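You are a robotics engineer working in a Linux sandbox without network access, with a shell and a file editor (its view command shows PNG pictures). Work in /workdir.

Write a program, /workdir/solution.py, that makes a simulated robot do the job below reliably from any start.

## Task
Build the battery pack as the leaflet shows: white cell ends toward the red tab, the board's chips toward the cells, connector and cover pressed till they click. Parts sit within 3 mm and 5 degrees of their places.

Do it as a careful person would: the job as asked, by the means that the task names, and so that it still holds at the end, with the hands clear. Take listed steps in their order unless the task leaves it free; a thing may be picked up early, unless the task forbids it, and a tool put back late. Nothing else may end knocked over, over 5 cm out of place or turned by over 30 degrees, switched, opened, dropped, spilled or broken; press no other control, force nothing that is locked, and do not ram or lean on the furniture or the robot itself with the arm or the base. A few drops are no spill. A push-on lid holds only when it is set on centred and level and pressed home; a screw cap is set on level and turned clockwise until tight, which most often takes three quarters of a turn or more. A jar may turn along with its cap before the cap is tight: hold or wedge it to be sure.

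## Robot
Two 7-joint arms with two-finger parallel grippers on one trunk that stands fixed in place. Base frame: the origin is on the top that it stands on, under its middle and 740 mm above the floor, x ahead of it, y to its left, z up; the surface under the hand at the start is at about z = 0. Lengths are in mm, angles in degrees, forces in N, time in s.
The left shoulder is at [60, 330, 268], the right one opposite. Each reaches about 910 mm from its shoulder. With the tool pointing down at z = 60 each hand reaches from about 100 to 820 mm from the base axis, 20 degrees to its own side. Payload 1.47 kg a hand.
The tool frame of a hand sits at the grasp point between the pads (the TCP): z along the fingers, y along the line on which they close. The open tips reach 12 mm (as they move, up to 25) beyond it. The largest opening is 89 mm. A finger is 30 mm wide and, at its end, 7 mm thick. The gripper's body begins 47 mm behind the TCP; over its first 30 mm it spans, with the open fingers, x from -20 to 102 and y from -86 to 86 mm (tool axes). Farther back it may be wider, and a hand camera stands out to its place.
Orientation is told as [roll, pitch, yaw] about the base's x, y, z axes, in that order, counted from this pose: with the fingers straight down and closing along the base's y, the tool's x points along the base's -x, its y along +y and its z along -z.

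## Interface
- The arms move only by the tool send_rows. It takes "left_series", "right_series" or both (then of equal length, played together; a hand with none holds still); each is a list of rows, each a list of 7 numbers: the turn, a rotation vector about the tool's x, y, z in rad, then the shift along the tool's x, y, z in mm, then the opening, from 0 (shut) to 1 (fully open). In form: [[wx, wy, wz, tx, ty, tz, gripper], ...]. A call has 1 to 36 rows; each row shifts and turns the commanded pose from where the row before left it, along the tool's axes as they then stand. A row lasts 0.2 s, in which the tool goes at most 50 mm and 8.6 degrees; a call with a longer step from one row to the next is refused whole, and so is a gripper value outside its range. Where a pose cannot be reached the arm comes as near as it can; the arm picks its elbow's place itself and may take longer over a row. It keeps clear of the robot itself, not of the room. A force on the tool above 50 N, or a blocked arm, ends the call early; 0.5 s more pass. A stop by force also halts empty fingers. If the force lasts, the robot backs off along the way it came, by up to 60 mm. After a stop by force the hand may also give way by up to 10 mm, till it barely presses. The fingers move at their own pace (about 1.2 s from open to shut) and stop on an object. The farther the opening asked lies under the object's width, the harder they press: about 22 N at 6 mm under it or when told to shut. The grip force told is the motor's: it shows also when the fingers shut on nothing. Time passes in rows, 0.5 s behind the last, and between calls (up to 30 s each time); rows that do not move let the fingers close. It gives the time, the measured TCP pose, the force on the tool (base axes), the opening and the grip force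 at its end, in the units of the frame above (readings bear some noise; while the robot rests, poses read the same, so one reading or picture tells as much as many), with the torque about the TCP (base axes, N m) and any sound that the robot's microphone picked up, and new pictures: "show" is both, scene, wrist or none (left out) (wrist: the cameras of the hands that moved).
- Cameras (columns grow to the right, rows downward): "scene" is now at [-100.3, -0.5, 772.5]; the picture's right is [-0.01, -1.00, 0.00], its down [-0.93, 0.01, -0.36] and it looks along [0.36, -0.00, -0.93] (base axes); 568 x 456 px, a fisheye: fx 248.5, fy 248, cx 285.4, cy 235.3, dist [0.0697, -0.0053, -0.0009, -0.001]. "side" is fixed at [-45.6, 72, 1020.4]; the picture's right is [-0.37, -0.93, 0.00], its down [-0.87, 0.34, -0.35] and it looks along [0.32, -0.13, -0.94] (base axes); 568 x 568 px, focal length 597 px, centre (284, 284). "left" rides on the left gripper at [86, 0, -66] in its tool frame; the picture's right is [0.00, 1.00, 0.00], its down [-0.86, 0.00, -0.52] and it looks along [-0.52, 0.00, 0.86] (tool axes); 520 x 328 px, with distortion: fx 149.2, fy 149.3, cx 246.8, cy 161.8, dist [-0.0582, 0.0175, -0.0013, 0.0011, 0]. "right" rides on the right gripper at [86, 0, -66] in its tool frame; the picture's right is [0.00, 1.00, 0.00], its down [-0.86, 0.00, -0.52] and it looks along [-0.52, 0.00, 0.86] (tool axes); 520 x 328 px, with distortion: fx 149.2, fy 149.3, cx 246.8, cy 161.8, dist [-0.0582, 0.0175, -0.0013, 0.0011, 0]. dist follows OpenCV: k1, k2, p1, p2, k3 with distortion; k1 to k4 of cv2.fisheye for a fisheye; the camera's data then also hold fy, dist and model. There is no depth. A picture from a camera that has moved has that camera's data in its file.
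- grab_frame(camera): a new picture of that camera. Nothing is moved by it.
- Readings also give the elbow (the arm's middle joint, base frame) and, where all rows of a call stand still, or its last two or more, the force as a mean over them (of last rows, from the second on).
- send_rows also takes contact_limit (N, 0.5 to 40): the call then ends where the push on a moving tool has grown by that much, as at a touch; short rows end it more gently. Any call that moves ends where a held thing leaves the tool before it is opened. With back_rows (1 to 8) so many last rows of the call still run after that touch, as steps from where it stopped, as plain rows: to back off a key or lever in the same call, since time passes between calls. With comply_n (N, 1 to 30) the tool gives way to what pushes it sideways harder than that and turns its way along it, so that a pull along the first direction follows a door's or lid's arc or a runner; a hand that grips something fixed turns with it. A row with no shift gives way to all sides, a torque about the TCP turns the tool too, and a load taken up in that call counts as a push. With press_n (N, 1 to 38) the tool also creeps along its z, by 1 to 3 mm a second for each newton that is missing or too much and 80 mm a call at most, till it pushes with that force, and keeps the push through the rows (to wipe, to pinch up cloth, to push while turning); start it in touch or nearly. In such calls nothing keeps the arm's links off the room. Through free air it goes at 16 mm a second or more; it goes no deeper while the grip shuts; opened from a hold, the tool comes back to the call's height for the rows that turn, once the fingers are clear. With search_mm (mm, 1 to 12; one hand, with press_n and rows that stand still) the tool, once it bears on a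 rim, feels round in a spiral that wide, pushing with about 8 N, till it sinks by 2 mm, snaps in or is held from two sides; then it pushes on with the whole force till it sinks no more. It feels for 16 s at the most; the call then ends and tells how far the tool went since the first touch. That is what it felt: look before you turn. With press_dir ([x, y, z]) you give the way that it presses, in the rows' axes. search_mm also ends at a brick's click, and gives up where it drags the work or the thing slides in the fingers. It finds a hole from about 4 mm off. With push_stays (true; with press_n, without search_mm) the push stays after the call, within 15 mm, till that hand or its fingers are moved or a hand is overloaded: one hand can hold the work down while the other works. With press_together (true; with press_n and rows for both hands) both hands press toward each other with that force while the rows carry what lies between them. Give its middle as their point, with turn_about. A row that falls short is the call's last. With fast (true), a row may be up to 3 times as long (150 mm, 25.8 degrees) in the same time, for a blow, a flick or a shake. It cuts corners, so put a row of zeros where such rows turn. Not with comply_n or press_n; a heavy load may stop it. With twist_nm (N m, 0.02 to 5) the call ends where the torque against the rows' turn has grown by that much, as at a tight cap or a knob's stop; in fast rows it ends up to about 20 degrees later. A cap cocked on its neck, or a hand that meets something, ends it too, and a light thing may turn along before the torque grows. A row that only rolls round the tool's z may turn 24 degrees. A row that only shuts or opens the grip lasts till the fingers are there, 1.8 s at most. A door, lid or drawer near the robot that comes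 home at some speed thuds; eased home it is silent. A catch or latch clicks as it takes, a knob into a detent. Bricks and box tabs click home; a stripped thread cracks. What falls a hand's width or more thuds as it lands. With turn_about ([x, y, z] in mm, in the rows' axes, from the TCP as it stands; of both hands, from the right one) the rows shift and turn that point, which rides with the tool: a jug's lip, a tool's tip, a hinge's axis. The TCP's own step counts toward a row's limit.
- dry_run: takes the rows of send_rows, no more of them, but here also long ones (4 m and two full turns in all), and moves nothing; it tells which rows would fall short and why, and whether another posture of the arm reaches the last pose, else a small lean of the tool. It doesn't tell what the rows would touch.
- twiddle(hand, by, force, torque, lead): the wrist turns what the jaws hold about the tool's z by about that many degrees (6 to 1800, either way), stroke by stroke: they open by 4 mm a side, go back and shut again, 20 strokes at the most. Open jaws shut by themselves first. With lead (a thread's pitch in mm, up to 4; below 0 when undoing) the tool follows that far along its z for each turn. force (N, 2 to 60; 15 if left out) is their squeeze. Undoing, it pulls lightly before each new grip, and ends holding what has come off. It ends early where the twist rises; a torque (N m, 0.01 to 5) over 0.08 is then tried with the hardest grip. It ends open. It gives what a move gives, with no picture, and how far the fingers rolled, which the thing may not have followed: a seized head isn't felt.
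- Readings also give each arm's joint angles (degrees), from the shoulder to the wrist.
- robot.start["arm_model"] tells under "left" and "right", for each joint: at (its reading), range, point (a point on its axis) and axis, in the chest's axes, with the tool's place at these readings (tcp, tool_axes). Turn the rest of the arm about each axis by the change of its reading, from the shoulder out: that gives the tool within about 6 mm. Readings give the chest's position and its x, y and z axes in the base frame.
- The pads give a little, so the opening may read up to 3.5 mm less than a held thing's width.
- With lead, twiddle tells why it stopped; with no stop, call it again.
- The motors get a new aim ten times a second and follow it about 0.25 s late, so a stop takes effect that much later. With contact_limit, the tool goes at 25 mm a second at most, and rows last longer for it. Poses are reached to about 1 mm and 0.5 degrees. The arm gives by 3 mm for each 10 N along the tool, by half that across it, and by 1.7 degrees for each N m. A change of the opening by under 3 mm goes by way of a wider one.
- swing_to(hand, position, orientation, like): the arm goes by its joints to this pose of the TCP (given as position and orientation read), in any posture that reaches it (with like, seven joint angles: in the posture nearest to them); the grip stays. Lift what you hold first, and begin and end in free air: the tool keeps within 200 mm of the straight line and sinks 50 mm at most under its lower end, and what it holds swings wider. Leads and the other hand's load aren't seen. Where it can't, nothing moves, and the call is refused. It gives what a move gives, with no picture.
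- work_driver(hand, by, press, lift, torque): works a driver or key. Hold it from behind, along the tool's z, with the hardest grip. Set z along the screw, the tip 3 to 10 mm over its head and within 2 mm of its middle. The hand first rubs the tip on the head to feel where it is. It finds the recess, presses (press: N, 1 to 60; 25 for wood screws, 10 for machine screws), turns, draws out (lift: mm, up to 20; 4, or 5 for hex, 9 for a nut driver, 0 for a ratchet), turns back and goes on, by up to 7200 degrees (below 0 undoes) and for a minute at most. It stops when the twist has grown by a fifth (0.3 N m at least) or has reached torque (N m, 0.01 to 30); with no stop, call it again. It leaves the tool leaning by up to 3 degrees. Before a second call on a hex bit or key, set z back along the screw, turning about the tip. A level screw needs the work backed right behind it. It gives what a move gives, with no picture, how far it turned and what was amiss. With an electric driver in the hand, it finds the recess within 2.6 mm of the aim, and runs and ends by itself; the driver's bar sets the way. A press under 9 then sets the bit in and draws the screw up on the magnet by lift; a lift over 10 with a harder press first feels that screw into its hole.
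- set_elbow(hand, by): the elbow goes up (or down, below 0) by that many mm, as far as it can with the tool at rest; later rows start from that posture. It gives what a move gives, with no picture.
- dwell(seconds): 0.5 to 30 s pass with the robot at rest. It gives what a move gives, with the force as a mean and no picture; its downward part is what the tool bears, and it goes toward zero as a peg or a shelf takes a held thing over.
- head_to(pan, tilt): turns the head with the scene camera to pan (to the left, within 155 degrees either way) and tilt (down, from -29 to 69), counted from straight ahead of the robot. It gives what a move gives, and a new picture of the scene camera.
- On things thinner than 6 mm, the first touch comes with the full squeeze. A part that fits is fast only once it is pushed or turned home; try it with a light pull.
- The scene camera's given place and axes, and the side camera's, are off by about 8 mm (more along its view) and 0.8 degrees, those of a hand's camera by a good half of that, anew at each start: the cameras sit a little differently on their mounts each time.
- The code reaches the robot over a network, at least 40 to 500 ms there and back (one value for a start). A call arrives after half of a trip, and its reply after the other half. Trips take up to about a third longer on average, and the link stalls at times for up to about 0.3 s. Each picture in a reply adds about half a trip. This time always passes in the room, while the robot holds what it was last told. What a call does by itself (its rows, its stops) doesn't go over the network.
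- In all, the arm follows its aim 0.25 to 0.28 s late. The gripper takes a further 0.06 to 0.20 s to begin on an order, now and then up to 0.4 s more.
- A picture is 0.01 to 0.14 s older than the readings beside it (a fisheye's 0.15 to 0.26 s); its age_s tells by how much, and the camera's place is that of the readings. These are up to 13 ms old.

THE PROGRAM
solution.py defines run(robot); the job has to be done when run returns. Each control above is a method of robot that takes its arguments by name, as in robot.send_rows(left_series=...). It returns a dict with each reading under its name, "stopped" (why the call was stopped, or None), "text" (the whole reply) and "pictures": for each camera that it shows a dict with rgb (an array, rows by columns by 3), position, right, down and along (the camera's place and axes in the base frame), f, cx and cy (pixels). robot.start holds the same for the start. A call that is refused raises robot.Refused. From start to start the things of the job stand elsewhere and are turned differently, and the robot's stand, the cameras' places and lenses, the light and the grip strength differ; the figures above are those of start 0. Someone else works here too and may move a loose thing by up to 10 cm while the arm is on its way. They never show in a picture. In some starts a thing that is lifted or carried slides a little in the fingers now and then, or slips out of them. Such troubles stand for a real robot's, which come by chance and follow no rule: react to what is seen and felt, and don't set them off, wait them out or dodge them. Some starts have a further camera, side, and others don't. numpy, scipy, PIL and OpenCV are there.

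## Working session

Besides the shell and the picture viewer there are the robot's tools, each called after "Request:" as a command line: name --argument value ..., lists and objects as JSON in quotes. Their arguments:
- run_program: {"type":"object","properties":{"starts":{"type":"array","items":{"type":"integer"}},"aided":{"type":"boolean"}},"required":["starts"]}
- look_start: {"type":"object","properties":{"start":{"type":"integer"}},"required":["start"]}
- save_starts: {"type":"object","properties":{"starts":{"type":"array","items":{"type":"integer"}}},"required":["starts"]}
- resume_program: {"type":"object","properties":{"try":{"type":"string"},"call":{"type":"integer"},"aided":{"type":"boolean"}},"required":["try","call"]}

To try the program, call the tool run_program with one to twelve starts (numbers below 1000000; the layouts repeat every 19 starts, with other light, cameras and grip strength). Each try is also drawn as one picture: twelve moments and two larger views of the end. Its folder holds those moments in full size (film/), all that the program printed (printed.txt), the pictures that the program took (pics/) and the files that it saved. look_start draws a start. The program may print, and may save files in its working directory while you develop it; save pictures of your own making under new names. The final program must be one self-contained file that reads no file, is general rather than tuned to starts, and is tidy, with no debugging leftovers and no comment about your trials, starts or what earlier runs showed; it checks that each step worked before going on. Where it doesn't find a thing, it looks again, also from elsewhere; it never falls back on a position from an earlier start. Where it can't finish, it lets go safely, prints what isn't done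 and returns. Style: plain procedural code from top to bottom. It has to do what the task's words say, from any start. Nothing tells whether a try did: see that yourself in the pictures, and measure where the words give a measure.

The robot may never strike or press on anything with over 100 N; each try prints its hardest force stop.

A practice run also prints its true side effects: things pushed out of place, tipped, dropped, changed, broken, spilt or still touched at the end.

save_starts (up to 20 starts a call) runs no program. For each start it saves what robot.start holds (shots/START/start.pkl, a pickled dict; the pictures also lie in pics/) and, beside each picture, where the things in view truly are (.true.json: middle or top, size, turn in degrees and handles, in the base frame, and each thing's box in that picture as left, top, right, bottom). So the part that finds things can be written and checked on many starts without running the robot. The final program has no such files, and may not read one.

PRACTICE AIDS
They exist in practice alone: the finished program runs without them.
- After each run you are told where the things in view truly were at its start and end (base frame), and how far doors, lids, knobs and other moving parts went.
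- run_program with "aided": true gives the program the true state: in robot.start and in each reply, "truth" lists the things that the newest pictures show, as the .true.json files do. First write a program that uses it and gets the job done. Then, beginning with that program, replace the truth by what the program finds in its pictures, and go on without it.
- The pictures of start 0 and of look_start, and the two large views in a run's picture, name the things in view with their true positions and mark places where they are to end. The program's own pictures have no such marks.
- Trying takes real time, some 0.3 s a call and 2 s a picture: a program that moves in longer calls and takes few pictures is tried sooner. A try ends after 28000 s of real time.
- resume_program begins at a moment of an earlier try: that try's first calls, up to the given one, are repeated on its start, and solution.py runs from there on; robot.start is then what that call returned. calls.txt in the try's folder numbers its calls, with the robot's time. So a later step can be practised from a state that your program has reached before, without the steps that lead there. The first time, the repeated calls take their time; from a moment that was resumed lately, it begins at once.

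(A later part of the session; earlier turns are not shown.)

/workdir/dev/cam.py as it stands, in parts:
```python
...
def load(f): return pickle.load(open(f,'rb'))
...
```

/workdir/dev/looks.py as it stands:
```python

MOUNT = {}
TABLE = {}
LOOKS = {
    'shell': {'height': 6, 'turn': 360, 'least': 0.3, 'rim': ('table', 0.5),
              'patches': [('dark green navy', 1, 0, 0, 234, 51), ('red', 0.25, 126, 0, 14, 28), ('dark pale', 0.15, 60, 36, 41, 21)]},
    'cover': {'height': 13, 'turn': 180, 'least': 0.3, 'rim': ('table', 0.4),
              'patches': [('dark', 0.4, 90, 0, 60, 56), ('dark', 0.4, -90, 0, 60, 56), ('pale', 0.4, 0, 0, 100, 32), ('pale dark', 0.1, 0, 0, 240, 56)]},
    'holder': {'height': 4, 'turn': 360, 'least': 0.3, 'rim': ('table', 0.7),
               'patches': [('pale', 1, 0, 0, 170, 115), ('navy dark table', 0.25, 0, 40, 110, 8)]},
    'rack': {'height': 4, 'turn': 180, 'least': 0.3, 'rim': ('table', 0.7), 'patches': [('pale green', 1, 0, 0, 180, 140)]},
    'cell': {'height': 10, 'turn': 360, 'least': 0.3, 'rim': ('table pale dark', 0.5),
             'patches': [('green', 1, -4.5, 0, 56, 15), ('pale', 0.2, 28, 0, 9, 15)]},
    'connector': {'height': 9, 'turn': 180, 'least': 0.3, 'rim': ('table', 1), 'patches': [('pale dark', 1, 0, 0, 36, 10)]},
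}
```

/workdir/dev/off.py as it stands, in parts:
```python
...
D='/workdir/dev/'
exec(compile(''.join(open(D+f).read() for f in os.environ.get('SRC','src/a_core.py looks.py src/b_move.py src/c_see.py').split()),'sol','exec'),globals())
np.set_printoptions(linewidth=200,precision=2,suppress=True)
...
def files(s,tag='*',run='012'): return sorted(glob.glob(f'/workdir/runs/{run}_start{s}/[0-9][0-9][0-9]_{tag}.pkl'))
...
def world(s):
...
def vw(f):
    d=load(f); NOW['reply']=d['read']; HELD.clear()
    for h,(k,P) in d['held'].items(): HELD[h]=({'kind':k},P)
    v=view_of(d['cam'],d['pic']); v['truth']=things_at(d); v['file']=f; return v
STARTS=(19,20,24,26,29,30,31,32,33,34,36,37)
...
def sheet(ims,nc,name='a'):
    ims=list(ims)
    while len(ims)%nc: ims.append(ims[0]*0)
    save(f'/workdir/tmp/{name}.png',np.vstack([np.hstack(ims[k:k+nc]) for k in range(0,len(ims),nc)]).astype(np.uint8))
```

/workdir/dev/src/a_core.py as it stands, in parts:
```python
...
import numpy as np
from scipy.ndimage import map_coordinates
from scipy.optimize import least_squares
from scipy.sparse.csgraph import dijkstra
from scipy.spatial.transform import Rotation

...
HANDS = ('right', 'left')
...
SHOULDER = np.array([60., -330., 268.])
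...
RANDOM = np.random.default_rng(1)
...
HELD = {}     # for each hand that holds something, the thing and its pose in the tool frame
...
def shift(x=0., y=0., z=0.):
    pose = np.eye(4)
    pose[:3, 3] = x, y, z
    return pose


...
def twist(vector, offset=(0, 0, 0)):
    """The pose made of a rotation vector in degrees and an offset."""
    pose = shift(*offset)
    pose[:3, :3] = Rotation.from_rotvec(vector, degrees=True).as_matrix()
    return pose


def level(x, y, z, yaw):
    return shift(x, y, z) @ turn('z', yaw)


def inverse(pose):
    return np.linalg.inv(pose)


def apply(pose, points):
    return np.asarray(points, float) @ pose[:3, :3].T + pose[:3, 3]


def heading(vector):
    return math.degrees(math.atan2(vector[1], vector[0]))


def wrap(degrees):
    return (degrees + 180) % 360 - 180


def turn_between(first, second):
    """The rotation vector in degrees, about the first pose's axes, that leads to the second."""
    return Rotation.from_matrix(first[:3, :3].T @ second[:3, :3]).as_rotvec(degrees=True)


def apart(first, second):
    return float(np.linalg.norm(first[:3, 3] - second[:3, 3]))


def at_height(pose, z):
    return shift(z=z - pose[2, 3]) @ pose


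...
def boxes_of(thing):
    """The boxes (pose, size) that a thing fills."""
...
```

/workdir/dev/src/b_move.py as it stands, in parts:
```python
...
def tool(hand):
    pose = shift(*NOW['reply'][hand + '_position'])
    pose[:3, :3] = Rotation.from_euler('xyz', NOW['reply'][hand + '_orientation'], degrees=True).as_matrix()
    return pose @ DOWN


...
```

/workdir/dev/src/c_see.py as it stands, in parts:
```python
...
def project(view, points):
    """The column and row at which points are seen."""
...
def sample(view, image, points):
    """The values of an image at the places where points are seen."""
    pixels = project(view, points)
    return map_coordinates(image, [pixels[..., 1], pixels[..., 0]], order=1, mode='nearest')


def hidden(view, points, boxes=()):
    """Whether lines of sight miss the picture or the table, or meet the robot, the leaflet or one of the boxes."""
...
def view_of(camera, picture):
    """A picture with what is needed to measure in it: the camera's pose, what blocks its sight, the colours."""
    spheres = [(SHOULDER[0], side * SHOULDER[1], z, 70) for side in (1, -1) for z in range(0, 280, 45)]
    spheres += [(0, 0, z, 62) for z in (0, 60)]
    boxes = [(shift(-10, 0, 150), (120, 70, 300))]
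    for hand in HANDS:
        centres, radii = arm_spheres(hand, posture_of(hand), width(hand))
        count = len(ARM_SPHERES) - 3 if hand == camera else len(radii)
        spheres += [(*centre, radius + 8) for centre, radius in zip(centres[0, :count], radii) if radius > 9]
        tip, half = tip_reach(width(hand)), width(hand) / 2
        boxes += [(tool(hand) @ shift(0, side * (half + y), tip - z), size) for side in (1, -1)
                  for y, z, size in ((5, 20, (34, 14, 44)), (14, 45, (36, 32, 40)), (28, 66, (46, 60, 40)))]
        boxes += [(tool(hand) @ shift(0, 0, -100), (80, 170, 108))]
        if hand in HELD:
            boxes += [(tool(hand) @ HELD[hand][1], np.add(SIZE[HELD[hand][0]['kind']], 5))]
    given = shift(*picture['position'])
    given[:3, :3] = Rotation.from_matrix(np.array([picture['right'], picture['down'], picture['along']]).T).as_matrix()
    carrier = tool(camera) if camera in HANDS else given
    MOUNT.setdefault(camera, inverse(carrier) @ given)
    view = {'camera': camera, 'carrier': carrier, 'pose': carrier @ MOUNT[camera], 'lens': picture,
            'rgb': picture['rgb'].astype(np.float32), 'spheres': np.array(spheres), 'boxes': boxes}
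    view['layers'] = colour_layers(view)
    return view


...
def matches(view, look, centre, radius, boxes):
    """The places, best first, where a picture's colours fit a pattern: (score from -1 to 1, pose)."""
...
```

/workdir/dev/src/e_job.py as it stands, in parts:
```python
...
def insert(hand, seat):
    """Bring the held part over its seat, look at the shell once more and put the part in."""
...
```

View /workdir/tmp/a.png

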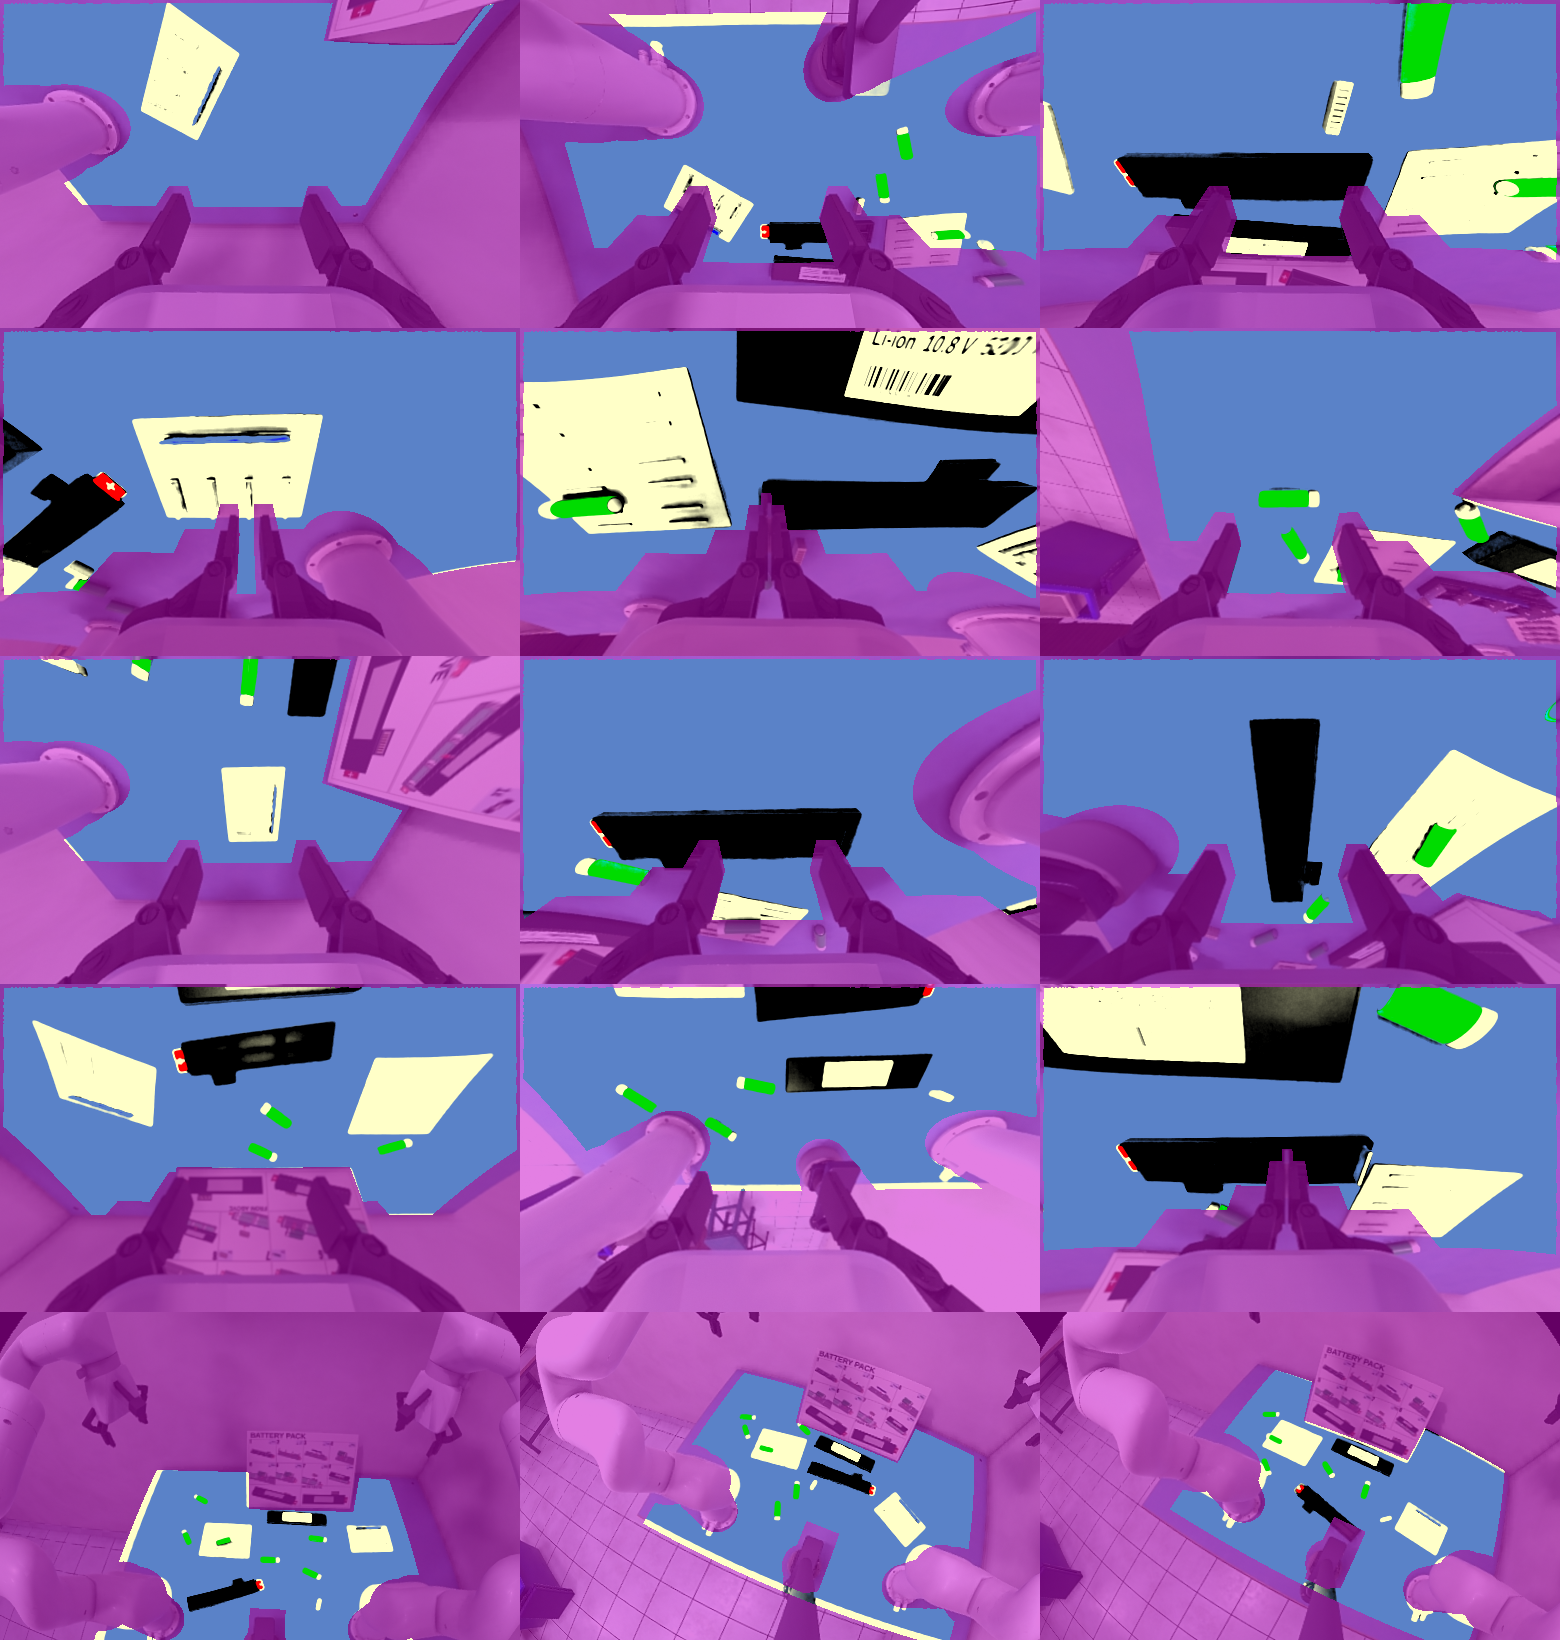

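```bash
cd /workdir/dev; python3 - <<'E'
s=open('src/c_see.py').read()
s=s.replace("""    spheres += [(0, 0, z, 62) for z in (0, 60)]
    boxes = [(shift(-10, 0, 150), (120, 70, 300))]
""","""    spheres += [(x, side * SHOULDER[1], z, radius) for side in (1, -1) for x, z, radius in ((-15, 20, 35), (60, 300, 90))]
    spheres += [(-z / 8, 0, z, 62 if z < 150 else 45) for z in range(0, 400, 50)]
    boxes = []
""")
s+='''

# ---------------------------------------------------------------- placing things exactly, by their outlines

def box_corners(pose, size):
    return apply(pose, np.array(list(itertools.product((-0.5, 0.5), repeat=3))) * size)


def outline(eye, corners):
    """Points on the outline of a convex solid as it is seen from an eye, and the outward directions there."""
    hull = ConvexHull(np.vstack([corners, eye]))
    points, normals = [np.zeros((0, 3))], [np.zeros((0, 3))]
    for face, normal in zip(hull.simplices, hull.equations[:, :3]):
        ends = corners[face[face < len(corners)]]
        if len(ends) == 2:
            points.append(np.linspace(*ends, max(int(math.dist(*ends) / 1.5), 1) + 2)[1:-1])
            normals.append(np.tile(normal, (len(points[-1]), 1)))
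    return np.vstack(points), np.vstack(normals)


def edge_marks(view, thing, reach, boxes):
    """Points of a thing's outline, each with the plane through the camera in which the picture shows it.

    The planes are scaled so that a point's distance from its plane comes out in pixels; NaN where no edge shows.
    """
    look, pose, eye = LOOKS[thing['kind']], thing['pose'], view['pose'][:3, 3]
    own, points, normals = boxes_of(thing), [], []
    for i, box in enumerate(own[:look['solids']]):
        corners = apply(pose, CELL_CORNERS) if thing['kind'] == 'cell' else box_corners(*box)
        point, normal = outline(eye, corners)
        free = ~hidden(view, point, [(at, np.add(size, 3)) for at, size in own[:i] + own[i + 1:]] + boxes)
        points, normals = points + list(point[free]), normals + list(normal[free])
    if len(points) < 10:
        return np.zeros((0, 3)), np.zeros((0, 3))
    points, normals = np.array(points), np.array(normals)
    pixel = 1 / np.linalg.norm(project(view, points + normals) - project(view, points), axis=1)[:, None]
    reach = np.maximum(reach / pixel, 1.5)
    offsets = np.arange(-int(reach.max()) - 3, int(reach.max()) + 3.1, 0.25)
    line = points[:, None] + (offsets * pixel)[..., None] * normals[:, None]
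    shade = gaussian_filter1d(sample(view, view['rgb'] @ look['channel'], line), 2, order=1)
    behind = sample(view, sum(view['layers'][name] for name in look['behind'].split()), line)
    change = np.roll(behind, -9, 1) - np.roll(behind, 9, 1)
    peaks = (shade > np.roll(shade, 1, 1)) & (shade >= np.roll(shade, -1, 1)) & (change > 0.5) & (abs(offsets) < reach)
    row, best = np.arange(len(points)), np.argmax(peaks * shade, 1).clip(1, len(offsets) - 2)
    before, peak, after = (shade[row, best + i] for i in (-1, 0, 1))
    offset = offsets[best] + 0.125 * (before - after) / np.minimum(before - 2 * peak + after, -1e-9)
    offset[~peaks[row, best]] = np.nan
    rays = points - eye
    planes = normals / pixel - offset[:, None] * rays / np.sum(rays ** 2, 1)[:, None]
    return apply(inverse(pose), points), planes @ view['pose'][:3, :3]


def fit(views, thing, boxes, reaches=(9, 4, 1), calibrate=False):
    """Shift and turn a thing on the table till its outline fits the pictures; the camera's mount, too, if asked.

    Tells the share of the outline that fits and how many of its points bear on the less certain direction.
    """
    def errors(change):
        pose, mount = thing['pose'] @ level(*change[:2], 0, change[2]), twist(change[3:6], change[6:9])
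        return np.concatenate([np.sum(apply(inverse(view['pose'] @ mount) @ pose, points) * planes, 1) + change[9]
                               for view, (points, planes) in zip(views, marks)])

    def padded(change):
        return np.r_[change, np.zeros(10 - len(change))]

    for reach in reaches:
        marks = [edge_marks(view, thing, reach, boxes) for view in views]
        shown = np.isfinite(errors(np.zeros(10)))
        if shown.sum() < 10:
            return 0, 0
        result = least_squares(lambda change: np.r_[errors(padded(change))[shown], change / 30],
                               np.zeros(10 if calibrate else 3), loss='cauchy', f_scale=0.25 + reach / 10)
        change = padded(result.x)
        fitting = np.abs(errors(change)) < 0.8
        thing['err'] = errors(change); thing['marks'] = marks; thing['bias'] = change[9]
        thing['pose'] = thing['pose'] @ level(*change[:2], 0, change[2])
        for view in views:
            view['pose'] = view['pose'] @ twist(change[3:6], change[6:9])
    normals = np.vstack([planes @ view['pose'][:3, :3].T for view, (_, planes) in zip(views, marks)])[fitting, :2]
    normals /= np.linalg.norm(normals, axis=1, keepdims=True)
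    return fitting.mean(), np.linalg.eigvalsh(normals.T @ normals)[0]
'''
open('src/c_see.py','w').write(s)
s=open('src/a_core.py').read()
s=s.replace("from scipy.ndimage import map_coordinates","from scipy.ndimage import gaussian_filter1d, map_coordinates").replace("from scipy.spatial.transform","from scipy.spatial import ConvexHull\nfrom scipy.spatial.transform")
open('src/a_core.py','w').write(s)
E
cat >> looks.py <<'E'
for k,(n,c,b) in {'shell':(2,(-1,0,1),'table'),'cover':(1,(-1,0,1),'table'),'holder':(1,(-1,0,1),'table'),'rack':(1,(-1,0,1),'table'),'cell':(1,(0,-1,1),'table'),'connector':(1,(-1,0,1),'table')}.items():
    LOOKS[k].update(solids=n,channel=np.array(c,np.float32),behind=b)
CELL_CORNERS = np.array([(x, 9 * math.cos(a), 9 * math.sin(a)) for x in (-32.5, 32.5) for a in np.arange(20) * math.pi / 10])
E
export OMP_NUM_THREADS=1; cat > /tmp/s.py <<'E'
import sys; sys.path.insert(0,'/workdir/dev')
from off import *
for s in (20,24,29,30,33,36):
  for h in HANDS:
    for ch in ((-1,0,1),(0,0,1)):
      LOOKS['shell']['channel']=np.array(ch,np.float32)
      W=world(s); V=[vw(f) for f in files(s,'cal') if load(f)['cam']==h]
      T=[t for v in V for t in v['truth'] if t['kind']=='shell'][0]['pose']
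      th={'kind':'shell','pose':T.copy()}; bx=[(p,np.add(z,4)) for t in W if t['kind']!='shell' for p,z in boxes_of(t)]
      t0=time.time(); q=fit(V,th,bx,(12,6,3,1,1),True); M=inverse(MOUNT[h])@inverse(V[0]['carrier'])@V[0]['pose']; E=inverse(T)@th['pose']
      print(s,h[0],len(V),'q %.2f %4.0f'%q,'mad %.3f'%np.nanmedian(abs(th['err'])),'bias %5.2f'%th['bias'],'mount',M[:3,3],turn_between(np.eye(4),M),'shell',E[:2,3],'%.2f'%heading(E[:3,0]),'%.1fs'%(time.time()-t0))
E
python3 /tmp/s.py
```

```text
20 r 8 q 0.93  419 mad 0.127 bias  0.11 mount [ 0.82  3.98 -3.99] [-0.69  0.23 -0.17] shell [-0.06  0.72] 0.11 2.2s
20 r 8 q 0.86  403 mad 0.190 bias  0.13 mount [ 0.37  3.6  -4.11] [-0.85  0.39 -0.35] shell [-0.08  0.82] 0.29 2.2s
20 l 8 q 0.91  402 mad 0.155 bias -0.01 mount [0.94 3.64 1.94] [-0.27  0.4   0.31] shell [0.   0.75] 0.12 2.6s
20 l 8 q 0.82  348 mad 0.228 bias -0.13 mount [0.43 3.32 2.07] [-0.41  0.55  0.07] shell [0.11 0.83] 0.39 2.2s
24 r 8 q 0.82  379 mad 0.179 bias -0.10 mount [-0.5  -1.55  6.57] [-0.11 -0.22  0.73] shell [0.38 0.58] 0.74 2.0s
24 r 8 q 0.74  370 mad 0.240 bias -0.28 mount [-0.74 -1.54  6.64] [-0.17 -0.12  0.66] shell [0.41 0.64] 0.80 2.0s
24 l 8 q 0.89  373 mad 0.142 bias -0.08 mount [-0.06 -2.99  6.29] [-0.4   0.06 -0.18] shell [0.39 0.53] 0.66 1.8s
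24 l 8 q 0.83  371 mad 0.201 bias -0.12 mount [-0.28 -3.61  6.32] [-0.67  0.16 -0.27] shell [0.39 0.62] 0.77 1.8s
29 r 8 q 0.95  442 mad 0.148 bias  0.10 mount [ 1.52  2.09 -7.69] [-0.86  0.51  0.02] shell [0.28 0.41] -0.13 2.1s
29 r 8 q 0.87  398 mad 0.201 bias  0.03 mount [ 1.05  1.99 -7.6 ] [-0.9   0.64 -0.17] shell [0.31 0.35] 0.11 2.3s
29 l 8 q 0.95  422 mad 0.136 bias  0.12 mount [3.27 3.11 3.74] [ 0.1   0.34 -0.47] shell [0.29 0.47] -0.17 2.0s
29 l 8 q 0.87  390 mad 0.224 bias  0.09 mount [2.34 2.46 3.63] [-0.09  0.6  -0.81] shell [0.33 0.38] 0.18 2.3s
30 r 8 q 0.95  416 mad 0.157 bias  0.11 mount [-2.43 -1.95  1.94] [0.11 0.16 0.72] shell [-0.45 -0.1 ] -0.08 2.2s
30 r 8 q 0.88  406 mad 0.230 bias  0.07 mount [-2.64 -2.51  1.77] [-0.12  0.23  0.57] shell [-0.47 -0.15] 0.05 2.1s
30 l 8 q 0.92  393 mad 0.161 bias -0.00 mount [-0.81  1.97  9.  ] [0.14 0.5  0.25] shell [-0.38 -0.06] 0.08 2.1s
30 l 8 q 0.87  354 mad 0.196 bias -0.08 mount [-1.05  1.5   9.04] [-0.06  0.59  0.09] shell [-0.31 -0.03] 0.25 2.1s
33 r 8 q 0.92  470 mad 0.135 bias  0.14 mount [ 1.93 -1.19 -2.43] [-0.23 -0.03 -0.33] shell [0.41 0.17] 0.06 2.0s
33 r 8 q 0.83  427 mad 0.200 bias  0.10 mount [ 1.62 -1.81 -2.54] [-0.45  0.08 -0.46] shell [0.46 0.22] 0.16 2.0s
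33 l 8 q 0.93  447 mad 0.163 bias  0.04 mount [ 0.54 -5.2  -5.85] [-0.02 -0.67 -0.08] shell [0.36 0.21] 0.29 2.0s
33 l 8 q 0.86  436 mad 0.200 bias  0.01 mount [ 0.03 -5.34 -5.91] [-0.15 -0.51 -0.22] shell [0.38 0.27] 0.48 2.5s
36 r 8 q 0.91  415 mad 0.153 bias  0.04 mount [-0.37  1.09 -1.61] [-0.31 -0.4  -0.37] shell [-0.43  0.44] -0.35 2.1s
36 r 8 q 0.81  394 mad 0.245 bias -0.03 mount [-1.06  0.97 -1.7 ] [-0.41 -0.17 -0.45] shell [-0.46  0.44] -0.23 2.1s
36 l 8 q 0.92  439 mad 0.172 bias  0.05 mount [ 0.48 -2.74 -5.5 ] [-0.2  -0.26 -0.5 ] shell [-0.57  0.42] -0.15 2.0s
36 l 8 q 0.83  419 mad 0.211 bias -0.03 mount [-0.17 -3.14 -5.5 ] [-0.36 -0.07 -0.74] shell [-0.4   0.47] 0.12 1.8s
```

```bash
cd /workdir/dev; export OMP_NUM_THREADS=1; cat >> off.py <<'E'
import pickle
def others(W,skip,grow=4): return [(p,np.add(z,grow)) for t in W if not skip(t) for p,z in boxes_of(t)]
def calibrated(s,redo=False):
    W=world(s); f=f'/workdir/tmp/mount{s}.pkl'
    if os.path.exists(f) and not redo: M,S=load(f); MOUNT.update(M); return W,S
    S={}
    for h in HANDS:
        V=[vw(g) for g in files(s,'cal') if load(g)['cam']==h]
        Ts=[[t for t in v['truth'] if t['kind']=='shell'][0]['pose'] for v in V]
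        if not V: continue
        T=Ts[len(V)//2]; V=[v for v,t in zip(V,Ts) if apart(t,T)<1.5]; th={'kind':'shell','pose':T.copy()}
        fit(V,th,others(W,lambda t:t['kind']=='shell'),(12,6,3,1,1),True); MOUNT[h]=inverse(V[0]['carrier'])@V[0]['pose']; S[h]=T,th['pose']
    pickle.dump((dict(MOUNT),S),open(f,'wb')); return W,S
def draw(v,th,s=1):
    im=cv2.resize(v['rgb'].astype(np.uint8),None,fx=s,fy=s,interpolation=cv2.INTER_CUBIC)
    if 'marks' in th:
        for p,e in zip(project(v,apply(th['pose'],th['marks'][0][0])),th['err']): cv2.circle(im,tuple(((p+.5)*s).astype(int)),1,(255,0,255) if np.isnan(e) else (255,255,0) if abs(e)<.8 else (255,0,0),-1)
    cv2.putText(im,v['file'][23:-4],(5,15),0,.5,(255,255,0),1); return im
E
cat > ev1.py <<'E'
from off import *
kinds=sys.argv[1].split(','); R={}; bad=[]
for s in STARTS[1:]:
    W,S=calibrated(s)
    for f in files(s):
        tag=f.split('_')[-1][:-4]; kind={'plate':'holder','board':'holder'}.get(tag,tag)
        if kind not in kinds: continue
        v=vw(f); h=v['camera']; held=HELD.get(h,({'kind':''},))[0]['kind']
        if held=='cover' or (held and kind!='shell'): continue
        c=[t for t in v['truth'] if t['kind']==kind and t['pose'][2,3]<20]
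        if not c: continue
        T=min(c,key=lambda t:apart(t['pose'],tool(h))); ref=T['pose']
        if kind=='shell' and h in S and apart(S[h][0],ref)<0.1 and abs(turn_between(S[h][0],ref)[2])<.1: ref=S[h][1]
        rest=[t for t in v['truth'] if t is not T and t['pose'][2,3]<20]+[t for t in W if t['kind'] in('rack','holder','cover') and t['kind']!=kind and not any(u['kind']==t['kind'] for u in v['truth'])]
        t0=time.time(); m=matches(v,LOOKS[kind],ref[:2,3]+RANDOM.normal(0,6,2),110,others(rest,lambda t:t['kind'] in('cell','plate','board','connector') or (kind=='cell' and t['kind']=='rack'),2)); t1=time.time()
        if not m: bad.append(draw(v,{})); print(f[18:],'none'); continue
        sc,P=min(m,key=lambda a:apart(a[1],ref)) if kind=='cell' else m[0]
        th={'kind':kind,'pose':at_height(P,ref[2,3])}; E0=inverse(ref)@P
        q=fit([v],th,others(rest,lambda t:kind=='cell' and t['kind']=='rack',3)); E=inverse(ref)@th['pose']; a=heading(E[:3,0]); a0=heading(E0[:3,0])
        if LOOKS[kind]['turn']==180: a=wrap(2*a)/2; a0=wrap(2*a0)/2
        row=[*E[:2,3],a,*E0[:2,3],a0,sc,*q,t1-t0,time.time()-t1]; R.setdefault(kind+' '+held,[]).append(row)
        if np.abs(row[:2]).max()>1.6 or abs(a)>2.5 or q[0]<.5 or q[1]<3: bad.append(draw(v,th)); print(f[18:],held,np.array(row[:9]))
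for k,r in R.items(): r=np.array(r); print(k,len(r),'\n  med',np.median(r,0),'\n  p90',np.percentile(abs(r),90,0)[:6],'min',r.min(0)[6:9])
if bad: sheet(bad[:12],3)
E
python3 ev1.py shell
```

```text
start20/039_shell.pkl board [-36.4    0.19  -0.08 -39.93  -2.08  -1.     0.35   0.83   0.  ]
start20/042_shell.pkl cell [  8.74  12.32 171.96  16.9   12.97 175.     0.48   0.12   1.45]
start24/045_shell.pkl cell [ -15.11    0.45  179.67   17.58    4.46 -179.66    0.39    0.59    1.  ]
start26/041_shell.pkl cell [  0.8   12.35 172.2    9.06  10.19 173.87   0.44   0.14   7.  ]
start26/044_shell.pkl cell [  -0.1     0.58 -179.99    8.67    5.54  177.87    0.4     0.75   39.02]
start29/042_shell.pkl cell [ 8.76  0.35 -0.05 25.85 -2.31 -2.    0.48  0.85  1.17]
start30/041_shell.pkl board [-38.22   0.16  -0.32 -39.68  -1.55  -3.     0.37   0.81   0.  ]
start30/044_shell.pkl cell [  1.71  12.72 172.2   13.87   8.78 173.     0.49   0.13   0.  ]
start31/027_shell.pkl plate [   0.15   -0.42 -180.      9.91    4.93  177.35    0.54    0.71   39.42]
start31/042_shell.pkl cell [  5.64  12.12 172.41  16.29   8.72 173.     0.48   0.14   0.82]
start31/058_shell.pkl cell [ 1.3  -2.93  1.72 -1.74 -3.05  1.    0.67  0.39 16.02]
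start32/044_shell.pkl cell [   0.19   -0.62  179.8    14.59    0.28 -179.92    0.42    0.68    5.86]
start34/039_shell.pkl board [-38.15   0.48   0.01 -27.44  -1.21   1.     0.37   0.81   0.  ]
start34/042_shell.pkl cell [  8.79  12.5  172.59  17.75   9.77 173.     0.47   0.14   2.25]
start34/045_shell.pkl cell [   5.19    0.08 -179.93   17.88    3.78 -179.      0.4     0.45    0.79]
start37/039_shell.pkl board [-10.7    0.11  -0.29  -6.48   0.72   1.74   0.35   0.93   0.  ]
start37/045_shell.pkl cell [  8.07  -0.44 179.98  19.06   2.74 178.     0.43   0.65   0.84]
start37/048_shell.pkl cell [ 0.25  0.43  0.19  1.3   1.93  2.    0.44  0.46 17.64]
shell plate 40 
  med [ 0.15  0.11  0.02  0.2  -0.31  0.77  0.66  0.83 25.93  1.42  0.16] 
  p90 [0.85 0.61 0.31 4.26 2.73 2.29] min [ 0.54  0.52 13.83]
shell board 11 
  med [ 0.24  0.11 -0.04 -0.23 -1.21  1.    0.45  0.85 22.    1.42  0.16] 
  p90 [38.15  0.64  0.32 39.68  2.59  2.  ] min [0.35 0.74 0.  ]
shell cell 55 
  med [ 0.12  0.15  0.03 -0.07  0.47 -0.13  0.48  0.78 19.34  1.43  0.15] 
  p90 [  5.46   2.17 172.52  16.66   5.11 174.55] min [0.3  0.12 0.  ]
shell connector 9 
  med [ 0.29  0.57 -0.51 -0.75  0.9  -1.    0.35  0.86 23.86  1.42  0.12] 
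  p90 [1.2  1.3  0.79 6.31 2.69 2.  ] min [ 0.31  0.79 12.  ]
shell  2 
  med [-0.1   0.08 -0.05 -0.49 -1.17  1.04  0.67  0.96 65.03  1.46  0.17] 
  p90 [0.34 0.09 0.09 2.42 1.31 1.07] min [ 0.66  0.93 64.39]
```

View /workdir/tmp/a.png

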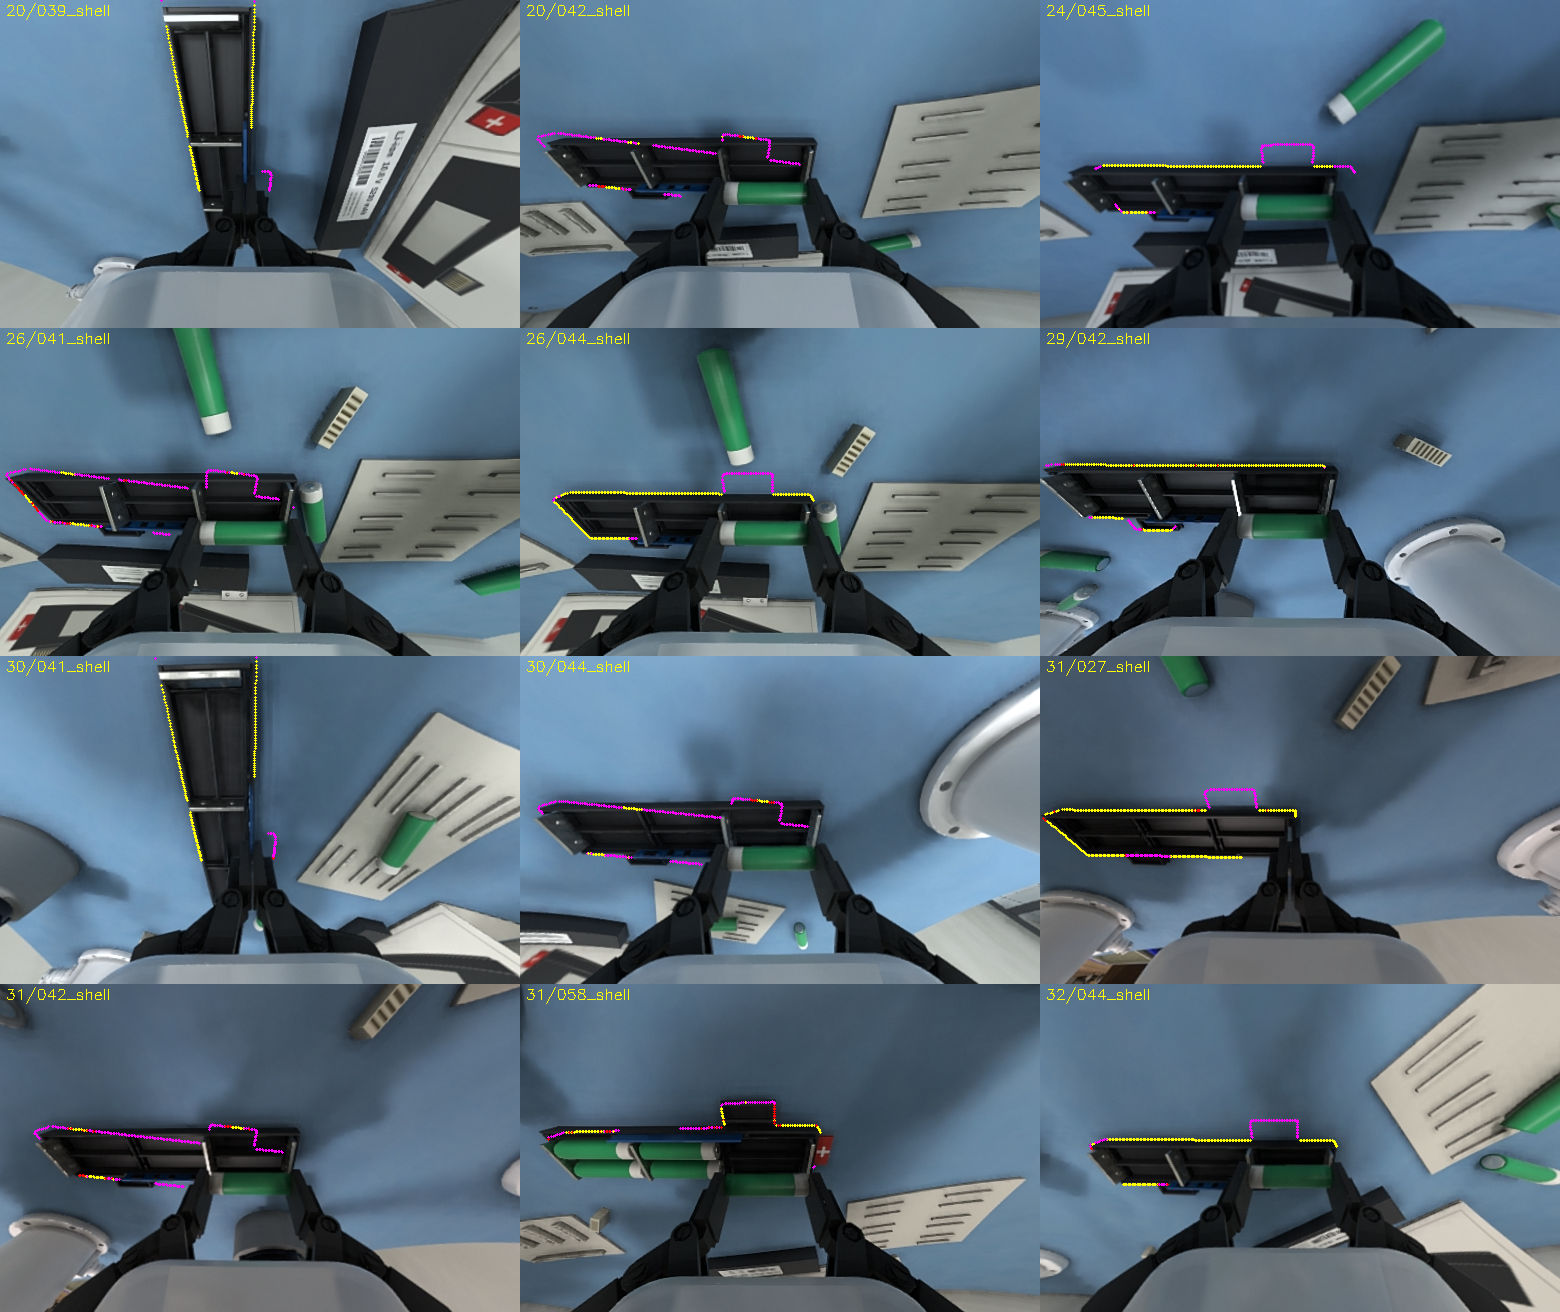

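```bash
cd /workdir/dev; export OMP_NUM_THREADS=1; python3 - <<'E'
s=open('ev1.py').read()
s=s.replace("t0=time.time(); m=matches(","t0=time.time(); m=[(1,ref@level(*RANDOM.normal(0,.7,2),0,RANDOM.normal(0,.4)))] if kind=='shell' else matches(")
s=s.replace("t['kind']=='rack',3)); E=","t['kind']=='rack',3),*([(3,1)] if kind=='shell' else [])); E=")
open('ev1.py','w').write(s)
E
python3 ev1.py shell,holder,cell,connector,cover
```

```text
start24/050_cell.pkl  [-0.45  0.96 -4.15 -0.8   2.29 -1.    0.97  0.49  7.35]
start24/055_cover.pkl  [ 1.65 -0.23 -0.26 -2.5   0.04  1.    0.92  0.86 34.  ]
start26/035_plate.pkl  [   0.42   -6.88 -179.57    0.74  -23.19 -180.      0.55    0.41    1.  ]
start26/054_cell.pkl  [ 5.55  0.12  0.27  2.94 -0.28  4.    0.91  0.85  4.28]
start29/047_cell.pkl  [-1.    2.38 -2.   -1.    2.38 -2.    0.98  0.    0.  ]
start30/046_cell.pkl  [-1.08 -1.58 -1.   -1.08 -1.58 -1.    0.97  0.    0.  ]
start31/029_plate.pkl  [   0.29  -19.97  179.77   -0.76  -23.36 -179.      0.58    0.46    0.  ]
start31/050_cell.pkl  [-5.79  2.76 -5.   -5.79  2.76 -5.    0.96  0.    0.  ]
start31/051_cell.pkl  [-0.36  3.24  5.   -0.36  3.24  5.    0.98  0.    0.  ]
start31/058_shell.pkl cell [ 0.33 -0.08  0.27  0.38  0.08  0.61  1.    0.44 20.54]
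start32/052_cell.pkl  [ -6.7  -17.75 -30.79  -1.14  -2.78  -1.     0.98   0.41   1.69]
start34/032_plate.pkl  [   0.26  -28.46 -179.96    1.83  -23.9   179.      0.57    0.4     0.  ]
start34/056_cell.pkl  [ -0.69   3.85 -10.16  -0.06   1.69 -13.     0.8    0.29   6.2 ]
start37/039_shell.pkl board [-4.53  0.08 -0.3   0.02  0.78 -0.29  1.    0.96  0.  ]
start37/048_shell.pkl cell [ 0.21  0.42  0.2  -0.28 -0.4  -0.57  1.    0.46 16.64]
holder  57 
  med [  0.11   0.06   0.16   0.36   0.04   0.     0.74   1.   140.03   0.69   0.13] 
  p90 [0.56 0.76 0.77 2.4  2.72 2.  ] min [0.52 0.4  0.  ]
shell plate 40 
  med [ 0.19  0.11  0.03  0.13 -0.03 -0.05  1.    0.84 25.79  0.    0.1 ] 
  p90 [0.86 0.61 0.3  1.24 0.93 0.75] min [ 1.    0.53 13.83]
shell board 11 
  med [ 0.24  0.08 -0.02  0.02  0.1  -0.13  1.    0.89 24.    0.    0.09] 
  p90 [0.92 0.64 0.3  1.   1.04 0.8 ] min [1.   0.74 0.  ]
cell  79 
  med [-0.24  0.03  0.07 -1.3  -0.15 -0.    0.97  0.93 13.4   0.39  0.09] 
  p90 [1.05 0.86 1.   2.37 1.91 5.  ] min [0.65 0.   0.  ]
shell cell 55 
  med [-0.05  0.09  0.01 -0.11  0.11  0.06  1.    0.79 20.54  0.    0.09] 
  p90 [0.61 0.67 0.32 1.13 0.93 0.64] min [1.   0.44 4.8 ]
connector  16 
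  med [-0.13 -0.08  0.01  0.06  0.18 -2.    0.95  0.99 12.11  0.27  0.08] 
  p90 [0.63 0.51 0.66 1.79 0.65 5.  ] min [0.93 0.75 7.1 ]
cover  12 
  med [ 0.16  0.09 -0.1   0.51 -0.5   0.5   0.9   0.96 72.    0.88  0.17] 
  p90 [1.19 0.44 0.37 6.43 1.65 1.  ] min [ 0.77  0.76 34.  ]
shell connector 9 
  med [ 0.29  0.59 -0.51 -0.63  0.03 -0.21  1.    0.86 23.86  0.    0.08] 
  p90 [1.15 1.3  0.78 1.17 1.29 0.57] min [ 1.    0.76 12.  ]
shell  2 
  med [-0.1   0.08 -0.05 -0.31 -0.24  0.25  1.    0.95 63.03  0.    0.11] 
  p90 [0.34 0.09 0.09 0.58 0.4  0.34] min [ 1.    0.93 62.39]
```

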